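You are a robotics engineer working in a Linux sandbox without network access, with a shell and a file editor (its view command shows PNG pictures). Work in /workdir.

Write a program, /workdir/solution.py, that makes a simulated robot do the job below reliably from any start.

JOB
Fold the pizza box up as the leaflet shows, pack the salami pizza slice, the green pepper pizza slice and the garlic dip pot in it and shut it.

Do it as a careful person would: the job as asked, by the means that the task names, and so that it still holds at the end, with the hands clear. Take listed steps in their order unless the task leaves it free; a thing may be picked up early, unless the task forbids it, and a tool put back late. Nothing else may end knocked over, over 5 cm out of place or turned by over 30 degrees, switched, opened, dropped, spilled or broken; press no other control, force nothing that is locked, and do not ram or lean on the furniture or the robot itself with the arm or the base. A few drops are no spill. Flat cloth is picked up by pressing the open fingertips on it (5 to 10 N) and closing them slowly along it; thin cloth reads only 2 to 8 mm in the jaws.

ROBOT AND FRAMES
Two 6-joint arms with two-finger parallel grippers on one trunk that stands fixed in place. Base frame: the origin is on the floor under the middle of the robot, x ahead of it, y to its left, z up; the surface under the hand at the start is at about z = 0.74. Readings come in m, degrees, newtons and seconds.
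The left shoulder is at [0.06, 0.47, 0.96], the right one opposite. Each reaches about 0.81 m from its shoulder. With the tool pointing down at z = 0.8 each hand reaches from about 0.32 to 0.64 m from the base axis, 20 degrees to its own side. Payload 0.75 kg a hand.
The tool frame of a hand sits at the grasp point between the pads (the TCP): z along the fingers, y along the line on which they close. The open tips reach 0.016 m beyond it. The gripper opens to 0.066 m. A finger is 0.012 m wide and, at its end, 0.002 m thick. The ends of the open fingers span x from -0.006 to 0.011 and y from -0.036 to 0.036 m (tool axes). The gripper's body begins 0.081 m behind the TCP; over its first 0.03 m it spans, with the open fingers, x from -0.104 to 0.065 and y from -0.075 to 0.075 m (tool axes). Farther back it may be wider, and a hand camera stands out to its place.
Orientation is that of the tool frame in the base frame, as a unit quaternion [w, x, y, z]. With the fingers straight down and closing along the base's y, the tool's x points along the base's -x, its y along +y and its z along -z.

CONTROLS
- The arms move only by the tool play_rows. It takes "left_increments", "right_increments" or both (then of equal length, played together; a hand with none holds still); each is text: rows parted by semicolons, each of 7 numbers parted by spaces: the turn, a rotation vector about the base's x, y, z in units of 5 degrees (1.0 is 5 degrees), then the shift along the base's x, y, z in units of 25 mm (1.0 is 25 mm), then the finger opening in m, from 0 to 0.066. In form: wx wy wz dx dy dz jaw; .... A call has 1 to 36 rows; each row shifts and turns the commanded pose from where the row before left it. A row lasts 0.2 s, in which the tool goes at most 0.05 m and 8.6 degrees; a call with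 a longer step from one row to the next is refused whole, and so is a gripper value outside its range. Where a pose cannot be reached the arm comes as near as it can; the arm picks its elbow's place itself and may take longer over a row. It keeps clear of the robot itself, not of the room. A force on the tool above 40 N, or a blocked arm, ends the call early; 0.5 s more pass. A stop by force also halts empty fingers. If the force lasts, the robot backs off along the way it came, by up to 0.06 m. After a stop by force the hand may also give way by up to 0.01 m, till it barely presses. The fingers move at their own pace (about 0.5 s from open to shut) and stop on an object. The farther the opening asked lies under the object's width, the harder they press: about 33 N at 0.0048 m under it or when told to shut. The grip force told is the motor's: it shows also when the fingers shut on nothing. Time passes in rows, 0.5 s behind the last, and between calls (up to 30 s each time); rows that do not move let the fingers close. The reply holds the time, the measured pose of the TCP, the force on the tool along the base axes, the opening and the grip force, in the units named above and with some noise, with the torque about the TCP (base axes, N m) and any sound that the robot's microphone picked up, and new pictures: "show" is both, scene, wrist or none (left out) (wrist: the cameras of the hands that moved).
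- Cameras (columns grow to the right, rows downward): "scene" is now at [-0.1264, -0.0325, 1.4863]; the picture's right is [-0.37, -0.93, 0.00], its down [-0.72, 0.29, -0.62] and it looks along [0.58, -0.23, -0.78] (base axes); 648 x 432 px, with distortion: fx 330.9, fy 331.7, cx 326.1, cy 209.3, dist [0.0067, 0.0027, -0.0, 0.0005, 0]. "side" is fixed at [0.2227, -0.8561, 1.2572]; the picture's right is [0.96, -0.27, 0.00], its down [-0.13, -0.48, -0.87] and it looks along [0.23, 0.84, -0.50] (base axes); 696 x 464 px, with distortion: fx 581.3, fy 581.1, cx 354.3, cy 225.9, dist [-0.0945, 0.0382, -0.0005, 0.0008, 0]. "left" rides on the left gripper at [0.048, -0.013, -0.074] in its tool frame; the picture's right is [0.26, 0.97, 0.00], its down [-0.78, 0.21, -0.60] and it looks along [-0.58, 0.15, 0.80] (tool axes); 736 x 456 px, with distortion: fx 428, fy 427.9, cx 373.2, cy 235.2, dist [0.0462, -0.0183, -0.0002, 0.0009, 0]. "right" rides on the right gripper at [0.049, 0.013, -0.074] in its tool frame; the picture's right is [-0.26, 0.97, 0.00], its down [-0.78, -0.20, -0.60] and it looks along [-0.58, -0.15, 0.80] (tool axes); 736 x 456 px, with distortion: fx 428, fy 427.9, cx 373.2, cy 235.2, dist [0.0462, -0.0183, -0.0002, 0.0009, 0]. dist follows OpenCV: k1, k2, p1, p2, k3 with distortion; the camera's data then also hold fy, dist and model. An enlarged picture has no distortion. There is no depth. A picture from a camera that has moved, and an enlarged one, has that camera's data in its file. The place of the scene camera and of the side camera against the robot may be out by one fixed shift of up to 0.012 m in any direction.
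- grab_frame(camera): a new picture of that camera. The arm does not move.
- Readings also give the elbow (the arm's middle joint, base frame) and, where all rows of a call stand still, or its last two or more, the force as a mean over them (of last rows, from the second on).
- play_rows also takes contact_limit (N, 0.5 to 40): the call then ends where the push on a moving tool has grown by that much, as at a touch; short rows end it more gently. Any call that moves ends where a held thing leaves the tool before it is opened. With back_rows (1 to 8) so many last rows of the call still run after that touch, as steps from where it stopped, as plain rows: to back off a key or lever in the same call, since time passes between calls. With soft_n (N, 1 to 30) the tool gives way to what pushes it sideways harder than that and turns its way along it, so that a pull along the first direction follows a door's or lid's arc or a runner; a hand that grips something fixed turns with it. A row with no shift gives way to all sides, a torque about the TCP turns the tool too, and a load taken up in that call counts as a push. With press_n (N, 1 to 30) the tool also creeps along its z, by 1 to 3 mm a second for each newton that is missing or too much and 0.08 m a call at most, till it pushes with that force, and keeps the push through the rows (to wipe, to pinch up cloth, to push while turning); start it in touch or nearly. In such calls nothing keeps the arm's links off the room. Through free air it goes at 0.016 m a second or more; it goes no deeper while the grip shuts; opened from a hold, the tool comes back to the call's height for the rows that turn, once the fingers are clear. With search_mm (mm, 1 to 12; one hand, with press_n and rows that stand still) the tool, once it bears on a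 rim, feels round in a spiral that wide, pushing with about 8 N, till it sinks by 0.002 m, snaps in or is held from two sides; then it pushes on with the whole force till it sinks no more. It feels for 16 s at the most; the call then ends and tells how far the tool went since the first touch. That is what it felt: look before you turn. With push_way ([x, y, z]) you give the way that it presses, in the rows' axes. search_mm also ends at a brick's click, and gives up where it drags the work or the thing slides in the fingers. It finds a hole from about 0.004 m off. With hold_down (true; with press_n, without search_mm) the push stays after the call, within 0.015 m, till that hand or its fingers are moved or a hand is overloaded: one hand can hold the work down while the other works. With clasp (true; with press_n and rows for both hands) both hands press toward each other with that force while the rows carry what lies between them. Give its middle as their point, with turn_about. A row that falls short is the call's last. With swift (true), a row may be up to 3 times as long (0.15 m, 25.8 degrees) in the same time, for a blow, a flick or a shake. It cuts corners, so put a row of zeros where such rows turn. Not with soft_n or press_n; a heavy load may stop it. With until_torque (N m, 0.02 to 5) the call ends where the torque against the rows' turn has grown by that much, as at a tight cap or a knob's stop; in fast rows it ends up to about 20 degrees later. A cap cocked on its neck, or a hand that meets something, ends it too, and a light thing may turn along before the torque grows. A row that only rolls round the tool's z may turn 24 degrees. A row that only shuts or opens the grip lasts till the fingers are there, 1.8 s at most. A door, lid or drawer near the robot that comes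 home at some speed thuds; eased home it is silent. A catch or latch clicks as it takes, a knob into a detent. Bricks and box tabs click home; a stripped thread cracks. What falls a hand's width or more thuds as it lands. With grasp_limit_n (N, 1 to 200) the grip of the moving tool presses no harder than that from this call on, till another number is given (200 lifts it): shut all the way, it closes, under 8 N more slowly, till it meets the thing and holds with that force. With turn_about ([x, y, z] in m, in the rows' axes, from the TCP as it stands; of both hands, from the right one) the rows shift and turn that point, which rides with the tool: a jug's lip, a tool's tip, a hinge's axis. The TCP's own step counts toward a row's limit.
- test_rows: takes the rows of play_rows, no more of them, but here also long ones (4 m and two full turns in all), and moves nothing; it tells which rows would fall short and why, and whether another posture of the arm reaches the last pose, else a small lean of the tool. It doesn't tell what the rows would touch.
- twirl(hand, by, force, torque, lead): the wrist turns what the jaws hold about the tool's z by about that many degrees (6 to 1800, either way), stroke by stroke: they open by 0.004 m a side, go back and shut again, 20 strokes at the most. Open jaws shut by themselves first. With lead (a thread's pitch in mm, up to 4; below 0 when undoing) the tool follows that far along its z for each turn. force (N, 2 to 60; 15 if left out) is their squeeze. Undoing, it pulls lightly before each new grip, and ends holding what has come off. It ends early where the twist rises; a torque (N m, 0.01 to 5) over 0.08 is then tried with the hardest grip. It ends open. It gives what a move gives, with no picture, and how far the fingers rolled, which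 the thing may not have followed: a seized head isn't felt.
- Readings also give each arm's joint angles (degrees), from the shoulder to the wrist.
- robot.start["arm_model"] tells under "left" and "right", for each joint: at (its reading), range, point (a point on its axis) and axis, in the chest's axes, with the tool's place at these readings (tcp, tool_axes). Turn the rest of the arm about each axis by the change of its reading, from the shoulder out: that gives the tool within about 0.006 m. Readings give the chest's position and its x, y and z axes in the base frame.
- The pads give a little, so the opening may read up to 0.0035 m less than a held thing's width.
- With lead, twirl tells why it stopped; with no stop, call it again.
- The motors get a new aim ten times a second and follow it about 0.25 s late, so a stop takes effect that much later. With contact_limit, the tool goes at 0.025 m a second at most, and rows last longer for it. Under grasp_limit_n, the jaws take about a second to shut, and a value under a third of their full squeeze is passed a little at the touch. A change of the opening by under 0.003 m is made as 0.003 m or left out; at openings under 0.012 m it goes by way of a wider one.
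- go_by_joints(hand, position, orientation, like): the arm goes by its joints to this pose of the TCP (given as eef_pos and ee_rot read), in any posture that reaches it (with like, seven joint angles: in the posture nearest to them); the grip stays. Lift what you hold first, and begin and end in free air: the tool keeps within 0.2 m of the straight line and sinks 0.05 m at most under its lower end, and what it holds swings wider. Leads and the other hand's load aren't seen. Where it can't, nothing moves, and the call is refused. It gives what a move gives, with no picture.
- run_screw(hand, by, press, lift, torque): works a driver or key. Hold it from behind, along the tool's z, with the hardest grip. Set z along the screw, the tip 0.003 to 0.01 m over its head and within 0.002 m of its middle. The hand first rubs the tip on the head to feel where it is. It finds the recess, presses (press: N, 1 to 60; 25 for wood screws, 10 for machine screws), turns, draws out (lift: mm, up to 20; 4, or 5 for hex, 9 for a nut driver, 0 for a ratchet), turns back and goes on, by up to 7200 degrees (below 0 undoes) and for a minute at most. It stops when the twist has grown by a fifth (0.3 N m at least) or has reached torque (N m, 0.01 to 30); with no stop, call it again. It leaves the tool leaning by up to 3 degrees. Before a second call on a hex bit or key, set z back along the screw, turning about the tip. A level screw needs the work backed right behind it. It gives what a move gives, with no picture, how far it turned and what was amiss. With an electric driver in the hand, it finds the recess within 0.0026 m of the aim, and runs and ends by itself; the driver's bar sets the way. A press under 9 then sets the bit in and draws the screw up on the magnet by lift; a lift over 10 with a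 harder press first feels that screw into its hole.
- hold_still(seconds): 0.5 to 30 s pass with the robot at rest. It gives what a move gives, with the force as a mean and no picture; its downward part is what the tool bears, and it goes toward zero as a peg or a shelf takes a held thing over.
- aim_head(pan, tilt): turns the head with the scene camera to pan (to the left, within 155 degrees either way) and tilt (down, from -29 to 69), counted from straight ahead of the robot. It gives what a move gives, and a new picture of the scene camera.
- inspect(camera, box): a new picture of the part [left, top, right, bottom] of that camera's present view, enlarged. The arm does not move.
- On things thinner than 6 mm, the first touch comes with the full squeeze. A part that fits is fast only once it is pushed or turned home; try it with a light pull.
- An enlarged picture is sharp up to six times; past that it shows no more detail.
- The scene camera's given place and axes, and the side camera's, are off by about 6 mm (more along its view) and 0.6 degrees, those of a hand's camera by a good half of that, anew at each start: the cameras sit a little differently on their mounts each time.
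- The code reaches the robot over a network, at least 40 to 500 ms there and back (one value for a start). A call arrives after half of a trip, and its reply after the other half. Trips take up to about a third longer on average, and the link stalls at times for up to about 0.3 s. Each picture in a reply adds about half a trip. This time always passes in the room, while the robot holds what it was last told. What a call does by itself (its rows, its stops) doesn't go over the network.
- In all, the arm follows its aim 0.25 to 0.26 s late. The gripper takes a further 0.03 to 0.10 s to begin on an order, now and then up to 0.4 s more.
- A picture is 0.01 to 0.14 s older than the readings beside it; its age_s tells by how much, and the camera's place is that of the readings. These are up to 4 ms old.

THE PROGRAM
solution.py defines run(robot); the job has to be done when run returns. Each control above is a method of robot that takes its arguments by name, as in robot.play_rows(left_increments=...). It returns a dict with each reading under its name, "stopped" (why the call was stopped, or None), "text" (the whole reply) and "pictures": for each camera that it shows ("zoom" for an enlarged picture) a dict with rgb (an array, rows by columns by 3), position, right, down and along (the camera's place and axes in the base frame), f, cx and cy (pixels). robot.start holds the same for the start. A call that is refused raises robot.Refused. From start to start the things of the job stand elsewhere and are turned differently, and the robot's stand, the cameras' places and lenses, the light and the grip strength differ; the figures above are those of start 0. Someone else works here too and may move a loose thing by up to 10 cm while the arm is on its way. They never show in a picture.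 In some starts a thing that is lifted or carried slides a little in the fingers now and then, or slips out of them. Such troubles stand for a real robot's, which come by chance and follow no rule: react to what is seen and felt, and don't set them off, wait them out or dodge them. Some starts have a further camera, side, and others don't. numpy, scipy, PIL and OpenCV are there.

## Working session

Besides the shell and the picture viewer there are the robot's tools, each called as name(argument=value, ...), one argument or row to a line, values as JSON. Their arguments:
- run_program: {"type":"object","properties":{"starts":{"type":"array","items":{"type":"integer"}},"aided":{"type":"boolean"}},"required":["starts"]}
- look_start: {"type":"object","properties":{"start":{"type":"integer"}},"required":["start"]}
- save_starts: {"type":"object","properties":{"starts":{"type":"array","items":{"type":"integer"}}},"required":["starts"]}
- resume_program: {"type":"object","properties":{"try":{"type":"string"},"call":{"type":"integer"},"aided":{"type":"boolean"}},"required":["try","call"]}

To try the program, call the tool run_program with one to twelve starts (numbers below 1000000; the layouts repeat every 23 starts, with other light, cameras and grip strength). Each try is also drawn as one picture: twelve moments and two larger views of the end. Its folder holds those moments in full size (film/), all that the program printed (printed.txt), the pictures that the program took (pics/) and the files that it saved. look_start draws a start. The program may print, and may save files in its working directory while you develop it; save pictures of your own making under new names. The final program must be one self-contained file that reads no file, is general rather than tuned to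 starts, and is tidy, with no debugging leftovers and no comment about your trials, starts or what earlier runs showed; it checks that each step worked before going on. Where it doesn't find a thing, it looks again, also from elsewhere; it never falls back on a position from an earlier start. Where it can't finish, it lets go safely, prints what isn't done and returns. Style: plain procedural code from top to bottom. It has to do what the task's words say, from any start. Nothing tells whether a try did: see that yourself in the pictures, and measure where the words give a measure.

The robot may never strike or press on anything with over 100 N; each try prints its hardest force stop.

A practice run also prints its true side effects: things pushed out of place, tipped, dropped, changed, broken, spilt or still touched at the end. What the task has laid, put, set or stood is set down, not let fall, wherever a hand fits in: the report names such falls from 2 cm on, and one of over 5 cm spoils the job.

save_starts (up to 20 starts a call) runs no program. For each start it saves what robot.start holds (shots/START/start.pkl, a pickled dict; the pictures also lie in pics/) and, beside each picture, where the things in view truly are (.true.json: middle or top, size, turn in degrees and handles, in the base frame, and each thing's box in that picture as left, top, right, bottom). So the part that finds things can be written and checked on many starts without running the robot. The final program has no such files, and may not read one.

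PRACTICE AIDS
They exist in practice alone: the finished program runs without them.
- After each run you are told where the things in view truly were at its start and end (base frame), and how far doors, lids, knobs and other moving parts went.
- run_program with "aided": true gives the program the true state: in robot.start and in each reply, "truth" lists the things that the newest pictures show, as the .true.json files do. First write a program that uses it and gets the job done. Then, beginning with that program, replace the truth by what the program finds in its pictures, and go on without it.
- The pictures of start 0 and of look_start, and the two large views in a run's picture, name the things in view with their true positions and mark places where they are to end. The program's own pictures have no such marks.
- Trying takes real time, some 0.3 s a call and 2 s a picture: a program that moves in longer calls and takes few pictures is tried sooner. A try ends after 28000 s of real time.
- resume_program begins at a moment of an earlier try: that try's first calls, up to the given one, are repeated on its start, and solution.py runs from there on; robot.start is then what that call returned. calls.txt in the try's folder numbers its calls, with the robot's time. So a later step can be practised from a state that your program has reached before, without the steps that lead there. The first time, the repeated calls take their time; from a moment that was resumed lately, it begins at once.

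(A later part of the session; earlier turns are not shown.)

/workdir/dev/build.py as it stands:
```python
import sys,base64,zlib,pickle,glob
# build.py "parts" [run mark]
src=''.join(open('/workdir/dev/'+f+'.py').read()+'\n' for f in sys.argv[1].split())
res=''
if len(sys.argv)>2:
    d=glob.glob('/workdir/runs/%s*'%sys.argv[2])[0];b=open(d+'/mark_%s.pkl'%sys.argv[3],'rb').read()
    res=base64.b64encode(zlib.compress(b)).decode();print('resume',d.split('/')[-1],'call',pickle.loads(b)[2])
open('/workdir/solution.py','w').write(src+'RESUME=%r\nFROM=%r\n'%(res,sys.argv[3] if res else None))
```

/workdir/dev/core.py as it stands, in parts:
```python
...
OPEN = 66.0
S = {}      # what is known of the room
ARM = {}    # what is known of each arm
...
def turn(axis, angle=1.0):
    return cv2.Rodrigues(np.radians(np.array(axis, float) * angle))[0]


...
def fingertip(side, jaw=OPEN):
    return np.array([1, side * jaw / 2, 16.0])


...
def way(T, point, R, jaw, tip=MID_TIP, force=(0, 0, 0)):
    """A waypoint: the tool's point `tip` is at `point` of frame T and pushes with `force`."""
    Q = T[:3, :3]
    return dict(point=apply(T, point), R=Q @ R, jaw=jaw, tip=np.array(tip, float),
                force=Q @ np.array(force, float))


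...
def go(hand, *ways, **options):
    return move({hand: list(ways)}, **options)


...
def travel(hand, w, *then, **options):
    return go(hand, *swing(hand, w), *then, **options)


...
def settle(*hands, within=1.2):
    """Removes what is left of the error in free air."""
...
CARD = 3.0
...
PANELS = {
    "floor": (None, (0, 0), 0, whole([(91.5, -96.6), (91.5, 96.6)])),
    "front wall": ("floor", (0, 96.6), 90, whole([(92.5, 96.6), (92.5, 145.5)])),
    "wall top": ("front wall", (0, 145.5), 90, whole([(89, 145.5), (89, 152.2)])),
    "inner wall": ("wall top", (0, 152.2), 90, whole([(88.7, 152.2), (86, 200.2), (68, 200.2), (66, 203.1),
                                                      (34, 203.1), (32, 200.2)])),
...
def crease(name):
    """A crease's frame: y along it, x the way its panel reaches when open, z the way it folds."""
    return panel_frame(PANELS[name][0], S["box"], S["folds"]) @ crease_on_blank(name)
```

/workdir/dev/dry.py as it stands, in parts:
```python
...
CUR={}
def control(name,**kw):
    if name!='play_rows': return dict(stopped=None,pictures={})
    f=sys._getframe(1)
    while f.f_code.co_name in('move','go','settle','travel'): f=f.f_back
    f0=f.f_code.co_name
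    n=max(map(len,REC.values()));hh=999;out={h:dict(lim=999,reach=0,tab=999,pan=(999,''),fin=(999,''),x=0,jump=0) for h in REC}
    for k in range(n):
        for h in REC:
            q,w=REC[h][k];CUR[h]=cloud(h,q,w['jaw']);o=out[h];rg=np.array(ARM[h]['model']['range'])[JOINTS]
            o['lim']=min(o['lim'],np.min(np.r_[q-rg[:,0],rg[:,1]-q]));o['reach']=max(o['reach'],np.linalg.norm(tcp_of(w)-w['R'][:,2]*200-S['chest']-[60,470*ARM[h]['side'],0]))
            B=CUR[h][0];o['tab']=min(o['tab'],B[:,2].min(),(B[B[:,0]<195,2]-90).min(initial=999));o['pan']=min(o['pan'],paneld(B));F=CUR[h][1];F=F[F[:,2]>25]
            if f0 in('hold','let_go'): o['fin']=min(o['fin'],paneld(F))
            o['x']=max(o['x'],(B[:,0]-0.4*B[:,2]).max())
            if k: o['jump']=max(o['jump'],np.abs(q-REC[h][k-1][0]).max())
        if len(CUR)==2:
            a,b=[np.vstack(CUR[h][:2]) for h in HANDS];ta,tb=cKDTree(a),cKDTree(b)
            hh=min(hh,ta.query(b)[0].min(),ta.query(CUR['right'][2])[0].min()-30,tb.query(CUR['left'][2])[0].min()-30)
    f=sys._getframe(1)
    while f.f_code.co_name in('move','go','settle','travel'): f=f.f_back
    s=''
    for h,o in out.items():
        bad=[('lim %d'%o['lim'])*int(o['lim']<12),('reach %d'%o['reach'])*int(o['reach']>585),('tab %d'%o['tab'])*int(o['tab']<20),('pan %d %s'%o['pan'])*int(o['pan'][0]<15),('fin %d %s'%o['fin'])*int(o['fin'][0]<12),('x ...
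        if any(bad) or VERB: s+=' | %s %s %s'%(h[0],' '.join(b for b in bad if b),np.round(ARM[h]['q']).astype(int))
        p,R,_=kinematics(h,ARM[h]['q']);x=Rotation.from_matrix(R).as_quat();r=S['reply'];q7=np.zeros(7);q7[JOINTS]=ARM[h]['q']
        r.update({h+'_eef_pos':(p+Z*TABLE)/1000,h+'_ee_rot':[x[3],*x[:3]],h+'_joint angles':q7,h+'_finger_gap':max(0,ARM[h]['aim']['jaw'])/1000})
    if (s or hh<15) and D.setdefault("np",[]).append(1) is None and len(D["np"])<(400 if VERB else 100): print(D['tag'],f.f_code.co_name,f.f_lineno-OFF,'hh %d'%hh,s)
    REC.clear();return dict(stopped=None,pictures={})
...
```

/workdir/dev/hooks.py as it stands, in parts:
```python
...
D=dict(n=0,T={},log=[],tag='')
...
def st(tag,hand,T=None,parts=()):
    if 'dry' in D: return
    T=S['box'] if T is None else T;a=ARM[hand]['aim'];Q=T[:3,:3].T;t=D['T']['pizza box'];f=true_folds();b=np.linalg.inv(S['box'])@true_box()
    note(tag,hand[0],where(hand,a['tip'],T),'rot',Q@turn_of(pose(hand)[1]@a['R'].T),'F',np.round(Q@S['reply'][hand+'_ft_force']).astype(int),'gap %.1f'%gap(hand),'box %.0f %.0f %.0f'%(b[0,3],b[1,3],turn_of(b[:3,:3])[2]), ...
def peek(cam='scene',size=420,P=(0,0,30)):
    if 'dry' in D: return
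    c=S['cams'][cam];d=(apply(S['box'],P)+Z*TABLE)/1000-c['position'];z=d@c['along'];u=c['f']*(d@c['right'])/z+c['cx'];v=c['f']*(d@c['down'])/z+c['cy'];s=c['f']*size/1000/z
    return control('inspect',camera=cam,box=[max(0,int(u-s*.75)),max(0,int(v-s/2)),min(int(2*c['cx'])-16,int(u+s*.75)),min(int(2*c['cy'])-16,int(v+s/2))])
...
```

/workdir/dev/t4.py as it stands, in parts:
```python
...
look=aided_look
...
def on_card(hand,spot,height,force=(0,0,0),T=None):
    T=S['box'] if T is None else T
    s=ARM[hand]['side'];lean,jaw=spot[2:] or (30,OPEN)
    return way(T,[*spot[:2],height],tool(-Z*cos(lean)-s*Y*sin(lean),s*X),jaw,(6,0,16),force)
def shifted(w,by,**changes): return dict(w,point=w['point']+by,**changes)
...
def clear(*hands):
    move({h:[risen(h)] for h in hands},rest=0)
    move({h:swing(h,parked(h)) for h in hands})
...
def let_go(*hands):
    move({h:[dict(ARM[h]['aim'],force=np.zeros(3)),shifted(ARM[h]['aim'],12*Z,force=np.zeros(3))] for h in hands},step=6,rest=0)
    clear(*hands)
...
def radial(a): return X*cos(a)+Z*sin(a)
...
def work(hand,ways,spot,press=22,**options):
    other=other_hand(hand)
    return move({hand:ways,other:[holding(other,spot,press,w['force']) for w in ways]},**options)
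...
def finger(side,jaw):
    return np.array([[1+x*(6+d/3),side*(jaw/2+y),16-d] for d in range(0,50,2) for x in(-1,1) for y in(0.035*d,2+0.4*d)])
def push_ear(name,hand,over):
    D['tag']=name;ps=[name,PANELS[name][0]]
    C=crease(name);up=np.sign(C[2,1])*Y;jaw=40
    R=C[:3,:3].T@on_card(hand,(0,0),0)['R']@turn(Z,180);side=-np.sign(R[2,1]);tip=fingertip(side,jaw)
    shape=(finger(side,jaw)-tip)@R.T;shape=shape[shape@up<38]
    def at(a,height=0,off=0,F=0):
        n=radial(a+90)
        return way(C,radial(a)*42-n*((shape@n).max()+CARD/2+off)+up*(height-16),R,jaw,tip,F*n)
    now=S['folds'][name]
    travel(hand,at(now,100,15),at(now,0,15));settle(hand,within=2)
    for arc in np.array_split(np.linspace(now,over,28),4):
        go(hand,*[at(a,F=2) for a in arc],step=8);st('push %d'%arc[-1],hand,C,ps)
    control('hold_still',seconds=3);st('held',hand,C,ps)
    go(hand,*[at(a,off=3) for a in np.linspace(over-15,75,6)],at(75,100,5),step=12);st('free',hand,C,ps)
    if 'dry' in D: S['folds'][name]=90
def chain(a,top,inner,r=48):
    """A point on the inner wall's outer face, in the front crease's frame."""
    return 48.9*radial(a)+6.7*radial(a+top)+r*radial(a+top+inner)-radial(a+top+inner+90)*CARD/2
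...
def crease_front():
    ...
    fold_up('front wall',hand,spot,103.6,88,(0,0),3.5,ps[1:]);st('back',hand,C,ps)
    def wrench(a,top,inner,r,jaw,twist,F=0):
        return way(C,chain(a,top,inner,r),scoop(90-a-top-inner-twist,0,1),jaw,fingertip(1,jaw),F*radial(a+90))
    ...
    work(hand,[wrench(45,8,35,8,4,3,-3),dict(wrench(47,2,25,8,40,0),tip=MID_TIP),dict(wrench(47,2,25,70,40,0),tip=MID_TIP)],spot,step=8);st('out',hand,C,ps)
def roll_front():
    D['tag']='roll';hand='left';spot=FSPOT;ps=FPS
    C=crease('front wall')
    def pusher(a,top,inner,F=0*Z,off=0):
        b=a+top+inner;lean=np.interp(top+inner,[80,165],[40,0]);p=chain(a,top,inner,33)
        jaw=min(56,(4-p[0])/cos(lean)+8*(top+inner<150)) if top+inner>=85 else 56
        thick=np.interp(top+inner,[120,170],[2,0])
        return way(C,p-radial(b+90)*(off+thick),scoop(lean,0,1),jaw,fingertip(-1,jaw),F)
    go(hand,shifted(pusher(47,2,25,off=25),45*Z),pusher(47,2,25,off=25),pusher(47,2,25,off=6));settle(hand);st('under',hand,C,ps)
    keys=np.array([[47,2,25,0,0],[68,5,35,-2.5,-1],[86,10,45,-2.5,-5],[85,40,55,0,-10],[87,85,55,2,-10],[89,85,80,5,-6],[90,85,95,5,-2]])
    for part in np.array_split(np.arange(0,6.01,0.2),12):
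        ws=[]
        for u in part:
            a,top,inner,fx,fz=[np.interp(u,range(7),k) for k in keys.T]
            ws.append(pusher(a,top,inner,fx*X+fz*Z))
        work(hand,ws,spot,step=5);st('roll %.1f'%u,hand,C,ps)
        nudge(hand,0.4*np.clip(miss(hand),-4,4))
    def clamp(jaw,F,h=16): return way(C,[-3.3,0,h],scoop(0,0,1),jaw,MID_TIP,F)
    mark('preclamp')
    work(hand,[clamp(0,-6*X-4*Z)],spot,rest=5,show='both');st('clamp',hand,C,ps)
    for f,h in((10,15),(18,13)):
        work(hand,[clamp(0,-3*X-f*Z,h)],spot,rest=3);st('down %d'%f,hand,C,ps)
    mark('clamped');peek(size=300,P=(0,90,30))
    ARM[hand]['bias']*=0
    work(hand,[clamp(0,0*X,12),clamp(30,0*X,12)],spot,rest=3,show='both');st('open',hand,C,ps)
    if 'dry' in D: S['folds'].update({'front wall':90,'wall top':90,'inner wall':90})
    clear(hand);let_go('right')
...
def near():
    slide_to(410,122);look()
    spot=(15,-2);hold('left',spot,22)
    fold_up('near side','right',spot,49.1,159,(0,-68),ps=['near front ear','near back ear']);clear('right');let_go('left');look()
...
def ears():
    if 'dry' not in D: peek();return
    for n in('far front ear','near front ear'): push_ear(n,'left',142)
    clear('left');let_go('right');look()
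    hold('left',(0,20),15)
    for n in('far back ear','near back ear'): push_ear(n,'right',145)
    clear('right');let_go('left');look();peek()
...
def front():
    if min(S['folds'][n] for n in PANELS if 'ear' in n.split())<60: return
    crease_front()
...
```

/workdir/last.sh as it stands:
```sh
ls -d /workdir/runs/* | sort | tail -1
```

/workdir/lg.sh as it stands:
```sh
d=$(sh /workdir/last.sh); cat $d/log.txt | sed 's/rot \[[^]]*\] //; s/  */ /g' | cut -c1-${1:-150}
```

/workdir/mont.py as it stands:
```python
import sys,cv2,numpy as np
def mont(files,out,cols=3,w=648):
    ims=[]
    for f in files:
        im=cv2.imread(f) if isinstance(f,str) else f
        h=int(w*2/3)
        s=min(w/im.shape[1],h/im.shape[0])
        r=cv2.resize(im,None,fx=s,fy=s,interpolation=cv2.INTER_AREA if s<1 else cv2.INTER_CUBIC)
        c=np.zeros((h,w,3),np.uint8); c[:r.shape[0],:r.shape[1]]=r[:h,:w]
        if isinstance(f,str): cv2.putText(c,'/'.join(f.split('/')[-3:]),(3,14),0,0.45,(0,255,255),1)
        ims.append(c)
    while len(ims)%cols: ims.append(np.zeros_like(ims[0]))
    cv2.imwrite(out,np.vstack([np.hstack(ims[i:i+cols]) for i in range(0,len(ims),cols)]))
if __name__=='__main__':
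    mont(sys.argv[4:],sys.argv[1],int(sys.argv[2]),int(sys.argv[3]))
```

resume_program(
  try="021_start15",
  call=2,
  aided=true,
)

```text
start 15: the program ran to its end; ended at 174 s after 74 calls; force stops 0; side effects: pizza box is still touched; picture: runs/025_start15/film.png
truly, at the start (base frame, m): pizza box middle [0.431, 0.124, 0.741], turned 178.0 degrees; salami pizza slice middle [0.611, -0.359, 0.762], turned 92.0 degrees; pizza box inside top [0.431, 0.122, 0.743], turned 178.0 degrees; green pepper pizza slice middle [0.526, -0.368, 0.762], turned 101.0 degrees; garlic dip pot middle [0.439, -0.378, 0.763], turned -83.0 degrees; pizza board middle [0.526, -0.368, 0.746], turned -83.0 degrees; pizza box right back ear middle [0.311, 0.007, 0.741], turned to 0.0 degrees (shut 90.0, open 0.0); pizza box right side middle [0.315, 0.127, 0.741], turned to 0.0 degrees (shut 90.0, open 0.0); pizza box back wall middle [0.427, 0.003, 0.741], turned to -0.0 degrees (shut 90.0, open 0.0); pizza box lid flap middle [0.421, -0.225, 0.741], turned to 0.0 degrees (shut 90.0, open 0.0); pizza box right lid wing middle [0.318, -0.114, 0.741], turned to 0.0 degrees (shut 90.0, open 0.0); pizza box lid middle [0.424, -0.113, 0.741], turned to 0.0 degrees (shut 90.0, open 0.0); pizza box right front ear middle [0.319, 0.25, 0.741], turned to -0.0 degrees (shut 90.0, open 0.0); pizza box left back ear middle [0.543, 0.0, 0.741], turned to 0.0 degrees (shut 90.0, open 0.0); pizza box left side middle [0.547, 0.12, 0.741], turned to 0.0 degrees (shut 90.0, open 0.0); pizza box front wall middle [0.435, 0.245, 0.741], turned to -0.0 degrees (shut 90.0, open 0.0)
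truly, at the end (base frame, m): pizza box middle [0.419, 0.123, 0.741], turned -180.0 degrees; salami pizza slice middle [0.611, -0.359, 0.762], turned 92.0 degrees; pizza box inside top [0.419, 0.121, 0.743], turned -180.0 degrees; green pepper pizza slice middle [0.526, -0.368, 0.762], turned 101.0 degrees; garlic dip pot middle [0.439, -0.378, 0.763], turned -83.0 degrees; pizza box back wall middle [0.419, 0.002, 0.741], turned to 0.0 degrees (shut 90.0, open 0.0); pizza box left side middle [0.509, 0.123, 0.766], turned to 93.3 degrees (shut 90.0, open 0.0); pizza box right side middle [0.329, 0.123, 0.766], turned to 93.1 degrees (shut 90.0, open 0.0); pizza box left front ear middle [0.528, 0.239, 0.767], turned to -40.7 degrees (shut 90.0, open 0.0); pizza box right back ear middle [0.313, 0.007, 0.767], turned to -35.1 degrees (shut 90.0, open 0.0); pizza box left back ear middle [0.527, 0.009, 0.767], turned to -40.7 degrees (shut 90.0, open 0.0); pizza box front wall middle [0.418, 0.244, 0.742], turned to -0.0 degrees (shut 90.0, open 0.0); pizza box wall top middle [0.418, 0.272, 0.742], turned to -0.0 degrees (shut 90.0, open 0.0); pizza box right front ear middle [0.31, 0.239, 0.767], turned to -38.1 degrees (shut 90.0, open 0.0); pizza box inner wall middle [0.418, 0.3, 0.742], turned to -0.0 degrees (shut 90.0, open 0.0); pizza box lid middle [0.42, -0.114, 0.741], turned to -0.0 degrees (shut 90.0, open 0.0)
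truly, parts that move: pizza box right back ear turns from 90 (shut) to 0 (open) degrees: 0 at the start, -65 to 0 on the way, -35.1 at the end; pizza box right side turns from 90 (shut) to 0 (open) degrees: 0 at the start, 0 to 158.4 on the way, 93.1 at the end; pizza box back wall turns from 90 (shut) to 0 (open) degrees: -0 at the start, -0 to -0 on the way, 0 at the end; pizza box lid flap turns from 90 (shut) to 0 (open) degrees: 0 at the start, 0 to 0 on the way, 0 at the end; pizza box right lid wing turns from 90 (shut) to 0 (open) degrees: 0 at the start, 0 to 0 on the way, 0 at the end; pizza box lid turns from 90 (shut) to 0 (open) degrees: 0 at the start, 0 to 0 on the way, -0 at the end; pizza box right front ear turns from 90 (shut) to 0 (open) degrees: -0 at the start, -70.7 to -0 on the way, -38.1 at the end; pizza box left back ear turns from 90 (shut) to 0 (open) degrees: 0 at the start, -77.1 to 0 on the way, -40.7 at the end
```

```bash
cd /workdir; sh lg.sh 170 | grep -vE "^[0-9]+ (down|edge|lift|over [5-9])" | tail -42
```

```text
2 MARK near
7 slid l [ 2.5 33.7 5.1] F [ 4 -1 4] gap 65.7 box -13 -3 1 
7 slid r [ 2.6 -237.4 5.7] F [2 1 5] gap 66.0 box -13 -3 1 
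20 roll r [48.2 0.5 -0.8] F [ 8 -8 2] gap 66.0 box 0 -1 0 5.3 0.0 0.0
21 toe r [46.7 0.2 -0.5] F [10 -7 3] gap 66.0 box 0 -1 0 5.5 0.0 0.0
29 over 111 r [-12.6 -2.3 34.5] F [9 7 7] gap 31.3 box 0 -1 0 110.8 0.0 0.0
30 over 132 r [-22.6 -0.4 24.4] F [9 8 7] gap 31.0 box 0 -1 0 134.4 -0.4 -0.3
31 more 139 r [-25. -0.3 22.3] F [10 5 12] gap 31.3 box 0 -1 0 139.3 -8.8 -8.7
32 more 147 r [-27.5 -0.4 19.5] F [11 7 17] gap 31.3 box 1 -1 0 146.1 -25.8 -25.7
33 more 153 r [-29. -0. 17.] F [11 9 18] gap 31.0 box 1 -1 0 151.2 -43.3 -43.3
34 more 159 r [-30.8 -0.3 13.6] F [12 10 20] gap 31.0 box 1 -1 0 158.4 -70.0 -64.9
35 held r [-31.1 -0.3 13.6] F [10 9 21] gap 31.3 box 1 -1 0 158.4 -70.7 -65.0
36 back r [ 9.1 1.6 29.6] F [ -6 -10 -5] gap 30.7 box 1 -1 0 93.1 -38.2 -35.1
44 MARK far
56 roll l [49.7 0.8 -2.7] F [26 -7 -2] gap 66.0 box 0 1 0 5.6 0.0 0.0
57 toe l [46.9 0.3 -2. ] F [0 4 5] gap 66.0 box 0 1 0 5.8 0.0 0.0
65 over 111 l [-13.1 -0.6 34.6] F [15 -4 1] gap 29.5 box 0 1 0 111.6 0.0 0.0
66 over 132 l [-23.9 -0.7 28. ] F [12 -4 2] gap 29.1 box 0 1 0 130.9 0.0 0.0
67 more 139 l [-28. -0.5 24.4] F [9 0 5] gap 30.1 box 0 1 0 139.0 -7.6 -7.6
68 more 147 l [-29.6 -1. 22.2] F [13 -2 9] gap 29.8 box 0 1 0 143.0 -18.0 -17.9
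69 more 153 l [-31.4 -0.6 19.8] F [13 -3 13] gap 29.5 box 0 1 0 147.2 -28.4 -28.4
70 more 159 l [-33.5 -1. 15.2] F [ 8 -2 20] gap 28.5 box 0 1 0 155.2 -56.0 -55.9
71 held l [-35.1 -0.9 12. ] F [ 7 -1 19] gap 28.8 box 0 1 0 160.6 -77.2 -77.1
72 back l [ 6.5 -1.8 35.7] F [-14 6 2] gap 29.1 box 0 1 0 93.3 -40.7 -40.7
75 MARK ears
76 MARK front
76 MARK roll
76 MARK end
76 END {'far side': 93.3, 'near side': 93.1, 'far front ear': -40.7, 'near front ear': -38.1, 'far back ear': -40.7, 'near back ear': -35.1}
```

```bash
cd /workdir/dev; python3 - <<'E'
s=open('t4.py').read()
a=s.index("def push_ear");b=s.index("def chain")
s=s[:a]+'''def push_ear(name,hand,over,tilt=0):
    D['tag']=name;ps=[name,PANELS[name][0]]
    C=crease(name);up=np.sign(C[2,1])*Y
    upright=on_card(hand,(0,0),0)['R']@turn(Z,180);side=-np.sign((C[:3,:3].T@upright)[2,1])
    def at(a,height=0,off=0,F=0):
        R=C[:3,:3].T@turn(Y,-tilt*np.interp(a,[-30,60],[1,0]))@upright
        jaw=np.interp(a,[-20,30],[OPEN,40]);tip=fingertip(side,jaw)
        shape=(finger(side,jaw)-tip)@R.T;shape=shape[shape@up<38]
        n=radial(a+90)
        return way(C,radial(a)*42-n*((shape@n).max()+CARD/2+off)+up*(height-16),R,jaw,tip,F*n)
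    now=S['folds'][name]
    travel(hand,at(now,100,12),at(now,0,12));settle(hand,within=3)
    for arc in np.array_split(np.linspace(now,over,28),4):
        go(hand,*[at(a,F=2) for a in arc],step=8);st('push %d'%arc[-1],hand,C,ps)
    go(hand,*[at(a,off=3) for a in np.linspace(over-15,75,6)],at(75,100,5),step=12);st('free',hand,C,ps)
    if 'dry' in D: S['folds'][name]=90
'''+s[b:]
s=s.replace("    if 'dry' not in D: peek();return\n","")
s=s.replace("for n in('far back ear','near back ear'): push_ear(n,'right',145)","for n,t in(('far back ear',25),('near back ear',0)): push_ear(n,'right',145,t)")
a=s.index("    def wrench(");b=s.index("def roll_front")
s=s[:a]+"    work(hand,[dict(ARM[hand]['aim'],force=np.zeros(3)),shifted(ARM[hand]['aim'],C[:3,:3]@[22,0,-8],force=np.zeros(3)),shifted(ARM[hand]['aim'],C[:3,:3]@[35,0,40],force=np.zeros(3))],spot,step=10);st('out',hand,C,ps)\n"+s[b:]
s=s.replace("pusher(47,2,25,","pusher(49,1,1,")
s=s.replace("keys=np.array([[47,2,25,0,0],[68,5,35,-2.5,-1],[86,10,45,-2.5,-5],[85,40,55,0,-10],[87,85,55,2,-10],[89,85,80,5,-6],[90,85,95,5,-2]])",
"keys=np.array([[49,1,1,0,0],[90,7,6,-4,0],[90,30,13,-5,-4],[90,60,13,-2,-7],[90,90,20,2,-8],[90,90,55,6,-6],[90,88,88,6,-2]])")
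s=s.replace("lean=np.interp(top+inner,[80,165],[40,0]);p=chain(a,top,inner,33)","lean=np.interp(top+inner,[80,165],[40,0]);p=chain(a,top,inner,35)")
open('t4.py','w').write(s)
E
python3 build.py "core hooks t4 main"; python3 dry.py | grep -v -E "^(far|near) side" | head -30;  python3 build.py "core hooks t4 main" 025 ears
```

```text
near front ear let_go 29 hh 257  | r lim 7 [ 52  61  51  31  43 -57]
near front ear clear 23 hh 226  | r lim 11 [ 52  53  49  27  52 -50]
near front ear hold 27 hh 466  | l pan 11 near front ear [  33   37  104   51   33 -100]
far back ear push_ear 107 hh 58  | r lim 9 tab 18 [ 45  61  58  14  24 117]
far back ear push_ear 109 hh 78  | r lim 10 tab 17 pan 14 lid [ 43  50  77  30  23 104]
far back ear push_ear 109 hh 36  | r lim 9 [ 47  61  53  28  47 121]
far back ear push_ear 110 hh 45  | r lim 11 [ 45  42  69  28  50 120]
near back ear let_go 29 hh 464  | l pan 11 near front ear [ 33  35 104  49  34 -97]
front hold 26 hh 248  | r lim 11 [ 50  58  61  44  36 -70]
front hold 27 hh 278  | r lim 10 fin 10 near back ear [ 50  59  60  44  36 -71]
front wall work 52 hh 112  | r lim 10 [ 50  59  60  44  36 -71]
front wall work 52 hh 113  | r lim 10 [ 50  59  60  44  36 -71]
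front wall work 52 hh 122  | r lim 10 [ 50  59  60  44  36 -71]
front wall work 52 hh 123  | r lim 10 [ 50  59  60  44  36 -71]
front wall work 52 hh 117  | r lim 10 [ 50  59  60  44  36 -71]
front wall work 52 hh 111  | r lim 10 [ 50  59  60  44  36 -71]
front wall work 52 hh 106  | r lim 10 [ 50  59  60  44  36 -71]
front wall work 52 hh 102  | r lim 10 [ 50  59  60  44  36 -71]
front wall work 52 hh 92  | r lim 10 [ 50  59  60  44  36 -71]
front wall work 52 hh 79  | r lim 10 [ 50  59  60  44  36 -71]
front wall work 52 hh 65  | r lim 10 [ 50  59  60  44  36 -71]
front wall work 52 hh 57  | r lim 10 [ 50  59  60  44  36 -71]
front wall work 52 hh 60  | r lim 10 [ 50  59  60  44  36 -71]
front wall work 52 hh 86  | r lim 10 [ 50  59  60  44  36 -71]
roll work 52 hh 154  | r lim 10 [ 50  59  60  44  36 -71]
roll work 52 hh 111  | r lim 10 [ 50  59  60  44  36 -71]
roll work 52 hh 101  | r lim 10 [ 50  59  60  44  36 -71]
roll work 52 hh 93  | r lim 10 [ 50  59  60  44  36 -71]
roll work 52 hh 88  | r lim 10 [ 50  59  60  44  36 -71]
roll work 52 hh 84  | r lim 10 [ 50  59  60  44  36 -71]
resume 025_start15 call 75
```

resume_program(
  try="025_start15",
  call=75,
  aided=true,
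)

```text
start 15: the program ran to its end; ended at 300 s after 46 calls; force stops 1, the hardest at 43 N; side effects: none; picture: runs/026_start15/film.png
truly, at the start (base frame, m): pizza box middle [0.431, 0.124, 0.741], turned 178.0 degrees; salami pizza slice middle [0.611, -0.359, 0.762], turned 92.0 degrees; pizza box inside top [0.431, 0.122, 0.743], turned 178.0 degrees; green pepper pizza slice middle [0.526, -0.368, 0.762], turned 101.0 degrees; garlic dip pot middle [0.439, -0.378, 0.763], turned -83.0 degrees; pizza board middle [0.526, -0.368, 0.746], turned -83.0 degrees; pizza box right back ear middle [0.311, 0.007, 0.741], turned to 0.0 degrees (shut 90.0, open 0.0); pizza box right side middle [0.315, 0.127, 0.741], turned to 0.0 degrees (shut 90.0, open 0.0); pizza box back wall middle [0.427, 0.003, 0.741], turned to -0.0 degrees (shut 90.0, open 0.0); pizza box lid flap middle [0.421, -0.225, 0.741], turned to 0.0 degrees (shut 90.0, open 0.0); pizza box right lid wing middle [0.318, -0.114, 0.741], turned to 0.0 degrees (shut 90.0, open 0.0); pizza box lid middle [0.424, -0.113, 0.741], turned to 0.0 degrees (shut 90.0, open 0.0); pizza box right front ear middle [0.319, 0.25, 0.741], turned to -0.0 degrees (shut 90.0, open 0.0); pizza box left back ear middle [0.543, 0.0, 0.741], turned to 0.0 degrees (shut 90.0, open 0.0); pizza box left side middle [0.547, 0.12, 0.741], turned to 0.0 degrees (shut 90.0, open 0.0); pizza box front wall middle [0.435, 0.245, 0.741], turned to -0.0 degrees (shut 90.0, open 0.0)
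truly, at the end (base frame, m): pizza box middle [0.38, 0.151, 0.742], turned 154.0 degrees; salami pizza slice middle [0.611, -0.359, 0.762], turned 92.0 degrees; pizza box inside top [0.379, 0.15, 0.743], turned 154.0 degrees; green pepper pizza slice middle [0.526, -0.368, 0.762], turned 101.0 degrees; garlic dip pot middle [0.439, -0.378, 0.763], turned -83.0 degrees; pizza box right front ear middle [0.366, 0.272, 0.768], turned to 71.2 degrees (shut 90.0, open 0.0); pizza box inner wall middle [0.458, 0.309, 0.742], turned to 0.3 degrees (shut 90.0, open 0.0); pizza box wall top middle [0.446, 0.285, 0.742], turned to 0.7 degrees (shut 90.0, open 0.0); pizza box front wall middle [0.434, 0.26, 0.742], turned to 0.0 degrees (shut 90.0, open 0.0); pizza box right side middle [0.296, 0.192, 0.766], turned to 85.5 degrees (shut 90.0, open 0.0); pizza board middle [0.526, -0.368, 0.746], turned -83.0 degrees; pizza box left front ear middle [0.486, 0.213, 0.769], turned to 70.9 degrees (shut 90.0, open 0.0); pizza box lid flap middle [0.226, -0.162, 0.742], turned to 0.0 degrees (shut 90.0, open 0.0); pizza box left lid wing middle [0.369, -0.112, 0.742], turned to 0.0 degrees (shut 90.0, open 0.0); pizza box right back ear middle [0.231, 0.096, 0.765], turned to -35.1 degrees (shut 90.0, open 0.0); pizza box left side middle [0.465, 0.109, 0.766], turned to 82.4 degrees (shut 90.0, open 0.0)
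truly, parts that move: pizza box right back ear turns from 90 (shut) to 0 (open) degrees: 0 at the start, -65 to 0 on the way, -35.1 at the end; pizza box right side turns from 90 (shut) to 0 (open) degrees: 0 at the start, 0 to 158.4 on the way, 85.5 at the end; pizza box back wall turns from 90 (shut) to 0 (open) degrees: -0 at the start, -0 to 0.3 on the way, -0 at the end; pizza box lid flap turns from 90 (shut) to 0 (open) degrees: 0 at the start, 0 to 0 on the way, 0 at the end; pizza box right lid wing turns from 90 (shut) to 0 (open) degrees: 0 at the start, 0 to 0 on the way, 0 at the end; pizza box lid turns from 90 (shut) to 0 (open) degrees: 0 at the start, 0 to 0 on the way, -0 at the end; pizza box right front ear turns from 90 (shut) to 0 (open) degrees: -0 at the start, -70.7 to 137.9 on the way, 71.2 at the end; pizza box left back ear turns from 90 (shut) to 0 (open) degrees: 0 at the start, -77.1 to 0 on the way, -40.9 at the end
```

```bash
cd /workdir; sh lg.sh 150 | grep -vE "^[0-9]+ (down|edge|lift|over [5-7]|push [1-9] |push [1-9][0-9] |push -)" | tail -50
```

```text
75 MARK ears
78 push 0 l [41.2 16.1 0.8] F [ -3 6 -10] gap 56.1 box 0 0 0 2.2 93.3
81 push 142 l [-21. 12.9 32.7] F [ 5 -3 9] gap 41.2 box 0 0 0 136.9 86.8
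82 free l [ 23.6 -86.2 36.7] F [0 6 1] gap 41.2 box 0 0 0 71.2 86.6
88 push 142 l [-24.9 -16.8 34.2] F [ 5 3 -6] gap 40.6 box 0 0 0 137.9 86.2
89 free l [20.7 85.6 36.9] F [ 0 -5 -1] gap 40.6 box 0 0 0 71.5 85.5
100 STOP stopped in row 2 (right hand): the force on the tool passed its limit 
101 push 0 r [ 26.4 42.8 -29.4] F [-5 11 -8] gap 53.3 box -3 -12 -11 -36.1 92.4
104 push 145 r [-27.1 1.8 20.9] F [15 4 13] gap 40.0 box -37 28 -23 -37.7 92.0
105 free r [15.8 94.1 35.8] F [-1 -5 -2] gap 40.3 box -43 24 -29 -31.6 92.0
113 push 145 r [-33.9 13. 26.7] F [12 -4 -6] gap 40.0 box -39 29 -27 -35.1 85.5
114 free r [ 18.9 -85.8 41.1] F [1 6 0] gap 40.0 box -38 29 -26 -35.1 85.5
121 MARK front
121 MARK roll
121 MARK end
121 END {'far side': 82.4, 'near side': 85.5, 'far front ear': 70.9, 'near front ear': 71.2, 'far back ear': -40.9, 'near back ear': -35.1}
```

```bash
cd /workdir/dev; python3 - <<'E'
s=open('t4.py').read()
s=s.replace("upright=on_card(hand,(0,0),0)['R']@turn(Z,180);side=-np.sign((C[:3,:3].T@upright)[2,1])","side=-np.sign((C[:3,:3].T@on_card(hand,(0,0),0)['R']@turn(Z,180))[2,1])")
s=s.replace("R=C[:3,:3].T@turn(Y,-tilt*np.interp(a,[-30,60],[1,0]))@upright","R=C[:3,:3].T@on_card(hand,(0,0,30+tilt*np.interp(a,[-30,60],[1,0]),0),0)['R']@turn(Z,180)")
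s=s.replace("return way(C,radial(a)*42-n*","return way(C,radial(a)*np.interp(a,[-20,30],[RAD,42])-n*")
s=s.replace("def push_ear","RAD=42\ndef push_ear")
open('t4.py','w').write(s)
s=open('dry.py').read()
s=s.replace("F=CUR[h][1];F=F[F[:,2]>25]","F=CUR[h][1];o['low']=min(o.get('low',99),F[:,2].min());F=F[F[:,2]>25]")
s=s.replace("('jump %d'%o['jump'])*int(o['jump']>20)]","('jump %d'%o['jump'])*int(o['jump']>20),('LOW %d'%o['low'])*int(o['low']<-5)]").replace("int(o['lim']<12)","int(o['lim']<6)").replace("o['reach']>585","o['reach']>600")
open('dry.py','w').write(s)
E
for v in "0 42 410" "12 42 410" "12 55 410" "0 55 410" "0 42 385" "12 50 385"; do set -- $v; echo "== $v"; sed "s/'far back ear',25/'far back ear',$1/; s/^RAD=42/RAD=$2/; s/slide_to(410,122)/slide_to($3,122)/" t4.py > tx.py; python3 build.py "core hooks tx main"; python3 dry.py | grep "far back ear" | head -3; done
```

```text
== 0 42 410
far back ear push_ear 108 hh 76  | r lim -2 reach 600 [ 40  73  26  26  63 121]
far back ear push_ear 110 hh 89  | r lim 0 [ 40  55  65  33  45 110]
== 12 42 410
far back ear push_ear 108 hh 79  | r lim 2 tab 14 pan 11 far wing [ 37  68  42  44  51 104]
far back ear push_ear 110 hh 104  | r lim 4 tab 13 pan 10 far wing [38 54 70 48 41 95]
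== 12 55 410
far back ear push_ear 108 hh 92  | r lim 2 tab 15 pan 12 far wing [ 35  68  42  44  52 103]
far back ear push_ear 110 hh 115  | r lim 4 tab 13 pan 10 far wing [37 53 72 49 41 93]
== 0 55 410
far back ear push_ear 108 hh 89  | r lim -2 reach 600 [ 38  73  26  26  64 120]
far back ear push_ear 110 hh 101  | r lim 0 [ 39  54  67  33  45 108]
== 0 42 385
far back ear push_ear 108 hh 76  | r lim 5 [ 41  64  44  28  54 118]
== 12 50 385
far back ear push_ear 108 hh 87  | r tab 15 pan 12 far wing [37 62 54 47 46 99]
far back ear push_ear 110 hh 112  | r tab 13 pan 10 far wing [39 50 78 52 37 91]
```

```bash
cd /workdir/dev; python3 - <<'E'
s=open('t4.py').read()
s=s.replace("push_ear(n,'left',142)\n    clear('left');let_go('right');look()\n","push_ear(n,'left',160)\n    clear('left');let_go('right');look();peek();return\n")
s=s.replace("if min(S['folds'][n] for n in PANELS if 'ear' in n.split())<60: return","if min(S['folds'][n] for n in PANELS if 'front ear' in n)<60: return")
s=s.replace("go(hand,*[at(a,F=2) for a in arc],step=8)","go(hand,*[at(a,F=2.5) for a in arc],step=8,rest=1+2*(arc[-1]==over))")
open('t4.py','w').write(s)
E
python3 build.py "core hooks t4 main"; python3 dry.py | head -30;  python3 build.py "core hooks t4 main" 025 ears
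```

```text
resume 025_start15 call 75
```

resume_program(
  try="025_start15",
  call=75,
  aided=true,
)

```text
start 15: the program ran to its end; ended at 357 s after 75 calls; force stops 0; side effects: none; picture: runs/027_start15/film.png
truly, at the start (base frame, m): pizza box middle [0.431, 0.124, 0.741], turned 178.0 degrees; salami pizza slice middle [0.611, -0.359, 0.762], turned 92.0 degrees; pizza box inside top [0.431, 0.122, 0.743], turned 178.0 degrees; green pepper pizza slice middle [0.526, -0.368, 0.762], turned 101.0 degrees; garlic dip pot middle [0.439, -0.378, 0.763], turned -83.0 degrees; pizza board middle [0.526, -0.368, 0.746], turned -83.0 degrees; pizza box right back ear middle [0.311, 0.007, 0.741], turned to 0.0 degrees (shut 90.0, open 0.0); pizza box right side middle [0.315, 0.127, 0.741], turned to 0.0 degrees (shut 90.0, open 0.0); pizza box back wall middle [0.427, 0.003, 0.741], turned to -0.0 degrees (shut 90.0, open 0.0); pizza box lid flap middle [0.421, -0.225, 0.741], turned to 0.0 degrees (shut 90.0, open 0.0); pizza box right lid wing middle [0.318, -0.114, 0.741], turned to 0.0 degrees (shut 90.0, open 0.0); pizza box lid middle [0.424, -0.113, 0.741], turned to 0.0 degrees (shut 90.0, open 0.0); pizza box right front ear middle [0.319, 0.25, 0.741], turned to -0.0 degrees (shut 90.0, open 0.0); pizza box left back ear middle [0.543, 0.0, 0.741], turned to 0.0 degrees (shut 90.0, open 0.0); pizza box left side middle [0.547, 0.12, 0.741], turned to 0.0 degrees (shut 90.0, open 0.0); pizza box front wall middle [0.435, 0.245, 0.741], turned to -0.0 degrees (shut 90.0, open 0.0)
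truly, at the end (base frame, m): pizza box middle [0.418, 0.126, 0.742], turned -179.0 degrees; salami pizza slice middle [0.611, -0.359, 0.762], turned 92.0 degrees; pizza box inside top [0.418, 0.124, 0.743], turned -179.0 degrees; green pepper pizza slice middle [0.526, -0.368, 0.762], turned 101.0 degrees; garlic dip pot middle [0.439, -0.378, 0.763], turned -83.0 degrees; pizza box wall top middle [0.417, 0.252, 0.783], turned to 56.3 degrees (shut 90.0, open 0.0); pizza box inner wall middle [0.417, 0.229, 0.798], turned to 43.5 degrees (shut 90.0, open 0.0); pizza box right front ear middle [0.355, 0.22, 0.766], turned to 87.3 degrees (shut 90.0, open 0.0); pizza box front wall middle [0.417, 0.238, 0.761], turned to 51.9 degrees (shut 90.0, open 0.0); pizza board middle [0.526, -0.368, 0.746], turned -83.0 degrees; pizza box lid flap middle [0.423, -0.223, 0.742], turned to 0.0 degrees (shut 90.0, open 0.0); pizza box left front ear middle [0.479, 0.221, 0.766], turned to 87.3 degrees (shut 90.0, open 0.0); pizza box right side middle [0.327, 0.125, 0.766], turned to 90.0 degrees (shut 90.0, open 0.0); pizza box right lid wing middle [0.315, -0.116, 0.742], turned to 0.0 degrees (shut 90.0, open 0.0); pizza box lid middle [0.421, -0.111, 0.741], turned to 0.0 degrees (shut 90.0, open 0.0); pizza box left side middle [0.51, 0.127, 0.766], turned to 90.0 degrees (shut 90.0, open 0.0)
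truly, parts that move: pizza box right back ear turns from 90 (shut) to 0 (open) degrees: 0 at the start, -35.1 to 0 on the way, -35 at the end; pizza box right side turns from 90 (shut) to 0 (open) degrees: 0 at the start, 0 to 93.1 on the way, 90 at the end; pizza box back wall turns from 90 (shut) to 0 (open) degrees: -0 at the start, -0 to -0 on the way, -0 at the end; pizza box lid flap turns from 90 (shut) to 0 (open) degrees: 0 at the start, 0 to 0 on the way, 0 at the end; pizza box right lid wing turns from 90 (shut) to 0 (open) degrees: 0 at the start, 0 to 0 on the way, 0 at the end; pizza box lid turns from 90 (shut) to 0 (open) degrees: 0 at the start, 0 to 0 on the way, 0 at the end; pizza box right front ear turns from 90 (shut) to 0 (open) degrees: -0 at the start, -38.1 to 155.3 on the way, 87.3 at the end; pizza box left back ear turns from 90 (shut) to 0 (open) degrees: 0 at the start, -40.7 to 0 on the way, -40.7 at the end
```

```bash
cd /workdir; sh lg.sh 150 | grep -vE "^[0-9]+ (down |edge|lift|over [5-7]|push [1-9] |push [1-9][0-9] |push -)" | tail -50
```

```text
75 MARK ears
80 push 107 l [-8.7 12.4 39.4] F [ 5 -4 8] gap 41.5 box 0 0 0 117.7 91.3
81 push 160 l [-30.6 12.5 23.7] F [ 5 -3 9] gap 41.5 box 0 0 0 155.7 82.4
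82 free l [ 22.7 -87.4 34.3] F [1 6 1] gap 41.5 box 0 0 0 82.5 82.4
87 push 108 l [-10.4 -16.7 39.4] F [ 5 3 -7] gap 41.5 box 0 0 0 118.6 91.7
88 push 160 l [-34.3 -18.2 26.2] F [-3 -5 8] gap 41.5 box 0 0 0 155.3 81.5
89 free l [20. 86.8 36. ] F [ 0 -5 -3] gap 41.5 box 0 0 0 82.6 81.5
96 MARK front
100 in l [-0.9 0.4 31.6] F [11 -3 5] gap 51.2 box 1 1 0 92.0
101 out l [17.6 0.8 97.7] F [ 0 0 -6] gap 50.5 box 1 1 0 92.0
104 in l [-0.9 0.3 30. ] F [17 -5 -6] gap 51.5 box 0 1 1 92.0
105 out l [17.5 0.3 95.8] F [-1 0 -6] gap 50.5 box 0 1 1 92.0
111 roll l [106.4 1.6 -3. ] F [13 12 6] gap 66.0 box 0 1 1 2.4 0.5 0.1 82.4 82.6 91.7 91.7
112 toe l [103.5 1.8 -2.5] F [10 -3 -2] gap 66.0 box 1 2 1 2.6 0.6 0.2 82.4 82.6 91.7 91.7
121 over 88 l [ 5.4 -0.7 75.9] F [7 9 1] gap 30.4 box 1 2 1 85.7 6.0 5.0 89.2 89.2 87.3 87.4
122 held l [ 4.5 -0.9 76.1] F [ 8 10 2] gap 30.4 box 1 2 1 86.6 5.5 4.6 89.3 89.3 87.3 87.4
123 back l [40.3 2.3 70.9] F [ -5 -12 -3] gap 38.1 box 1 2 1 62.8 2.9 2.6 86.7 86.7 87.3 87.4
124 out l [ 77.8 0.6 112.2] F [ 0 1 -6] gap 38.1 box 1 2 1 46.6 1.4 1.4 84.4 84.5 87.3 87.4
124 MARK roll
126 under l [66.7 -0.5 63.6] F [ 2 -2 2] gap 56.1 box 1 2 1 49.5 1.4 1.4 84.7 84.8 87.1 87.2
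127 roll 0.4 l [35.7 0.7 84.2] F [ 1 1 -6] gap 55.8 box 1 2 1 70.2 1.9 1.5 87.3 87.4 86.8 86.9
128 roll 1.0 l [-8.5 0.4 91.9] F [4 7 3] gap 55.8 box 1 2 1 90.5 10.2 8.5 90.1 90.1 86.8 86.9
129 roll 1.6 l [-18.4 0.5 86.2] F [6 7 6] gap 56.1 box 1 2 1 90.6 20.4 13.1 90.1 90.1 86.8 86.9
130 roll 2.2 l [-28.5 0.3 78.3] F [4 3 6] gap 56.1 box 1 2 1 90.5 36.9 13.1 90.5 90.4 86.8 86.9
131 roll 2.8 l [-35.4 0.8 67.1] F [4 4 7] gap 56.4 box 1 2 1 90.5 54.2 13.1 91.2 90.8 87.3 87.5
132 roll 3.4 l [-39.5 1.1 53. ] F [ 1 2 -2] gap 56.4 box 1 2 1 90.5 73.9 12.5 91.6 91.0 88.2 88.4
133 roll 4.0 l [-36.8 1. 36.1] F [3 6 7] gap 56.7 box 1 2 1 89.3 97.5 14.4 89.6 89.6 90.0 90.0
134 roll 4.4 l [-32.7 1. 28.9] F [3 8 6] gap 51.5 box 1 2 1 89.5 97.7 27.2 89.6 89.6 90.0 90.0
135 roll 4.8 l [-27.3 0.3 22.5] F [3 9 6] gap 44.6 box 1 2 1 89.5 97.8 41.1 89.6 89.6 90.0 90.0
136 roll 5.2 l [-20.6 -1. 18.8] F [2 8 6] gap 29.5 box 1 2 1 89.4 97.5 54.5 89.6 89.6 90.0 90.0
137 roll 5.6 l [-16.9 -1. 17.4] F [3 7 4] gap 22.9 box 1 2 1 89.2 97.4 60.8 89.6 89.6 90.0 90.0
138 roll 6.0 l [-13. -1.1 17.4] F [-8 -4 4] gap 20.5 box 1 2 1 88.8 95.0 64.8 89.5 89.5 90.0 90.0
138 MARK preclamp
139 clamp l [-5.7 -0.6 18. ] F [ 7 0 -6] gap 19.5 box 1 2 1 89.9 87.8 73.5 89.6 89.6 90.0 90.0
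141 MARK clamped
143 open l [-5. -1.2 14.7] F [-1 -1 5] gap 30.4 box 1 2 1 88.2 85.8 70.5 89.6 89.5 90.0 90.0
150 MARK end
150 END {'front wall': 51.9, 'wall top': 56.3, 'inner wall': 43.5, 'far side': 90.0, 'near side': 90.0, 'far front ear': 87.3, 'near front ear': 87.3,
```

```bash
cd /workdir; ls runs | tail -2; sh lg.sh 170 | tail -10; ls runs/027*/*.jpg | tr '\n' ' '; python3 mont.py m.png 2 700 runs/027*/p142_zoom.jpg runs/027*/p139_left.jpg runs/027*/p143_left.jpg runs/027*/p150_zoom.jpg
```

```text
026_start15
027_start15
137 roll 5.6 l [-16.9 -1. 17.4] F [3 7 4] gap 22.9 box 1 2 1 89.2 97.4 60.8 89.6 89.6 90.0 90.0
138 roll 6.0 l [-13. -1.1 17.4] F [-8 -4 4] gap 20.5 box 1 2 1 88.8 95.0 64.8 89.5 89.5 90.0 90.0
138 MARK preclamp
139 clamp l [-5.7 -0.6 18. ] F [ 7 0 -6] gap 19.5 box 1 2 1 89.9 87.8 73.5 89.6 89.6 90.0 90.0
140 down 10 l [-5.6 -0.5 17.9] F [ 3 -1 10] gap 19.2 box 1 2 1 90.0 86.5 75.4 89.6 89.6 90.0 90.0
141 down 18 l [-5.5 -0.7 17.8] F [ 7 4 24] gap 18.9 box 1 2 1 90.0 86.0 76.1 89.6 89.6 90.0 90.0
141 MARK clamped
143 open l [-5. -1.2 14.7] F [-1 -1 5] gap 30.4 box 1 2 1 88.2 85.8 70.5 89.6 89.5 90.0 90.0
150 MARK end
150 END {'front wall': 51.9, 'wall top': 56.3, 'inner wall': 43.5, 'far side': 90.0, 'near side': 90.0, 'far front ear': 87.3, 'near front ear': 87.3, 'far back ear': -40
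runs/027_start15/p095_scene.jpg runs/027_start15/p096_zoom.jpg runs/027_start15/p139_left.jpg runs/027_start15/p139_right.jpg runs/027_start15/p139_scene.jpg runs/027_start15/p142_zoom.jpg runs/027_start15/p143_left.jpg runs/027_start15/p143_right.jpg runs/027_start15/p143_scene.jpg runs/027_start15/p149_scene.jpg runs/027_start15/p150_zoom.jpg 
```

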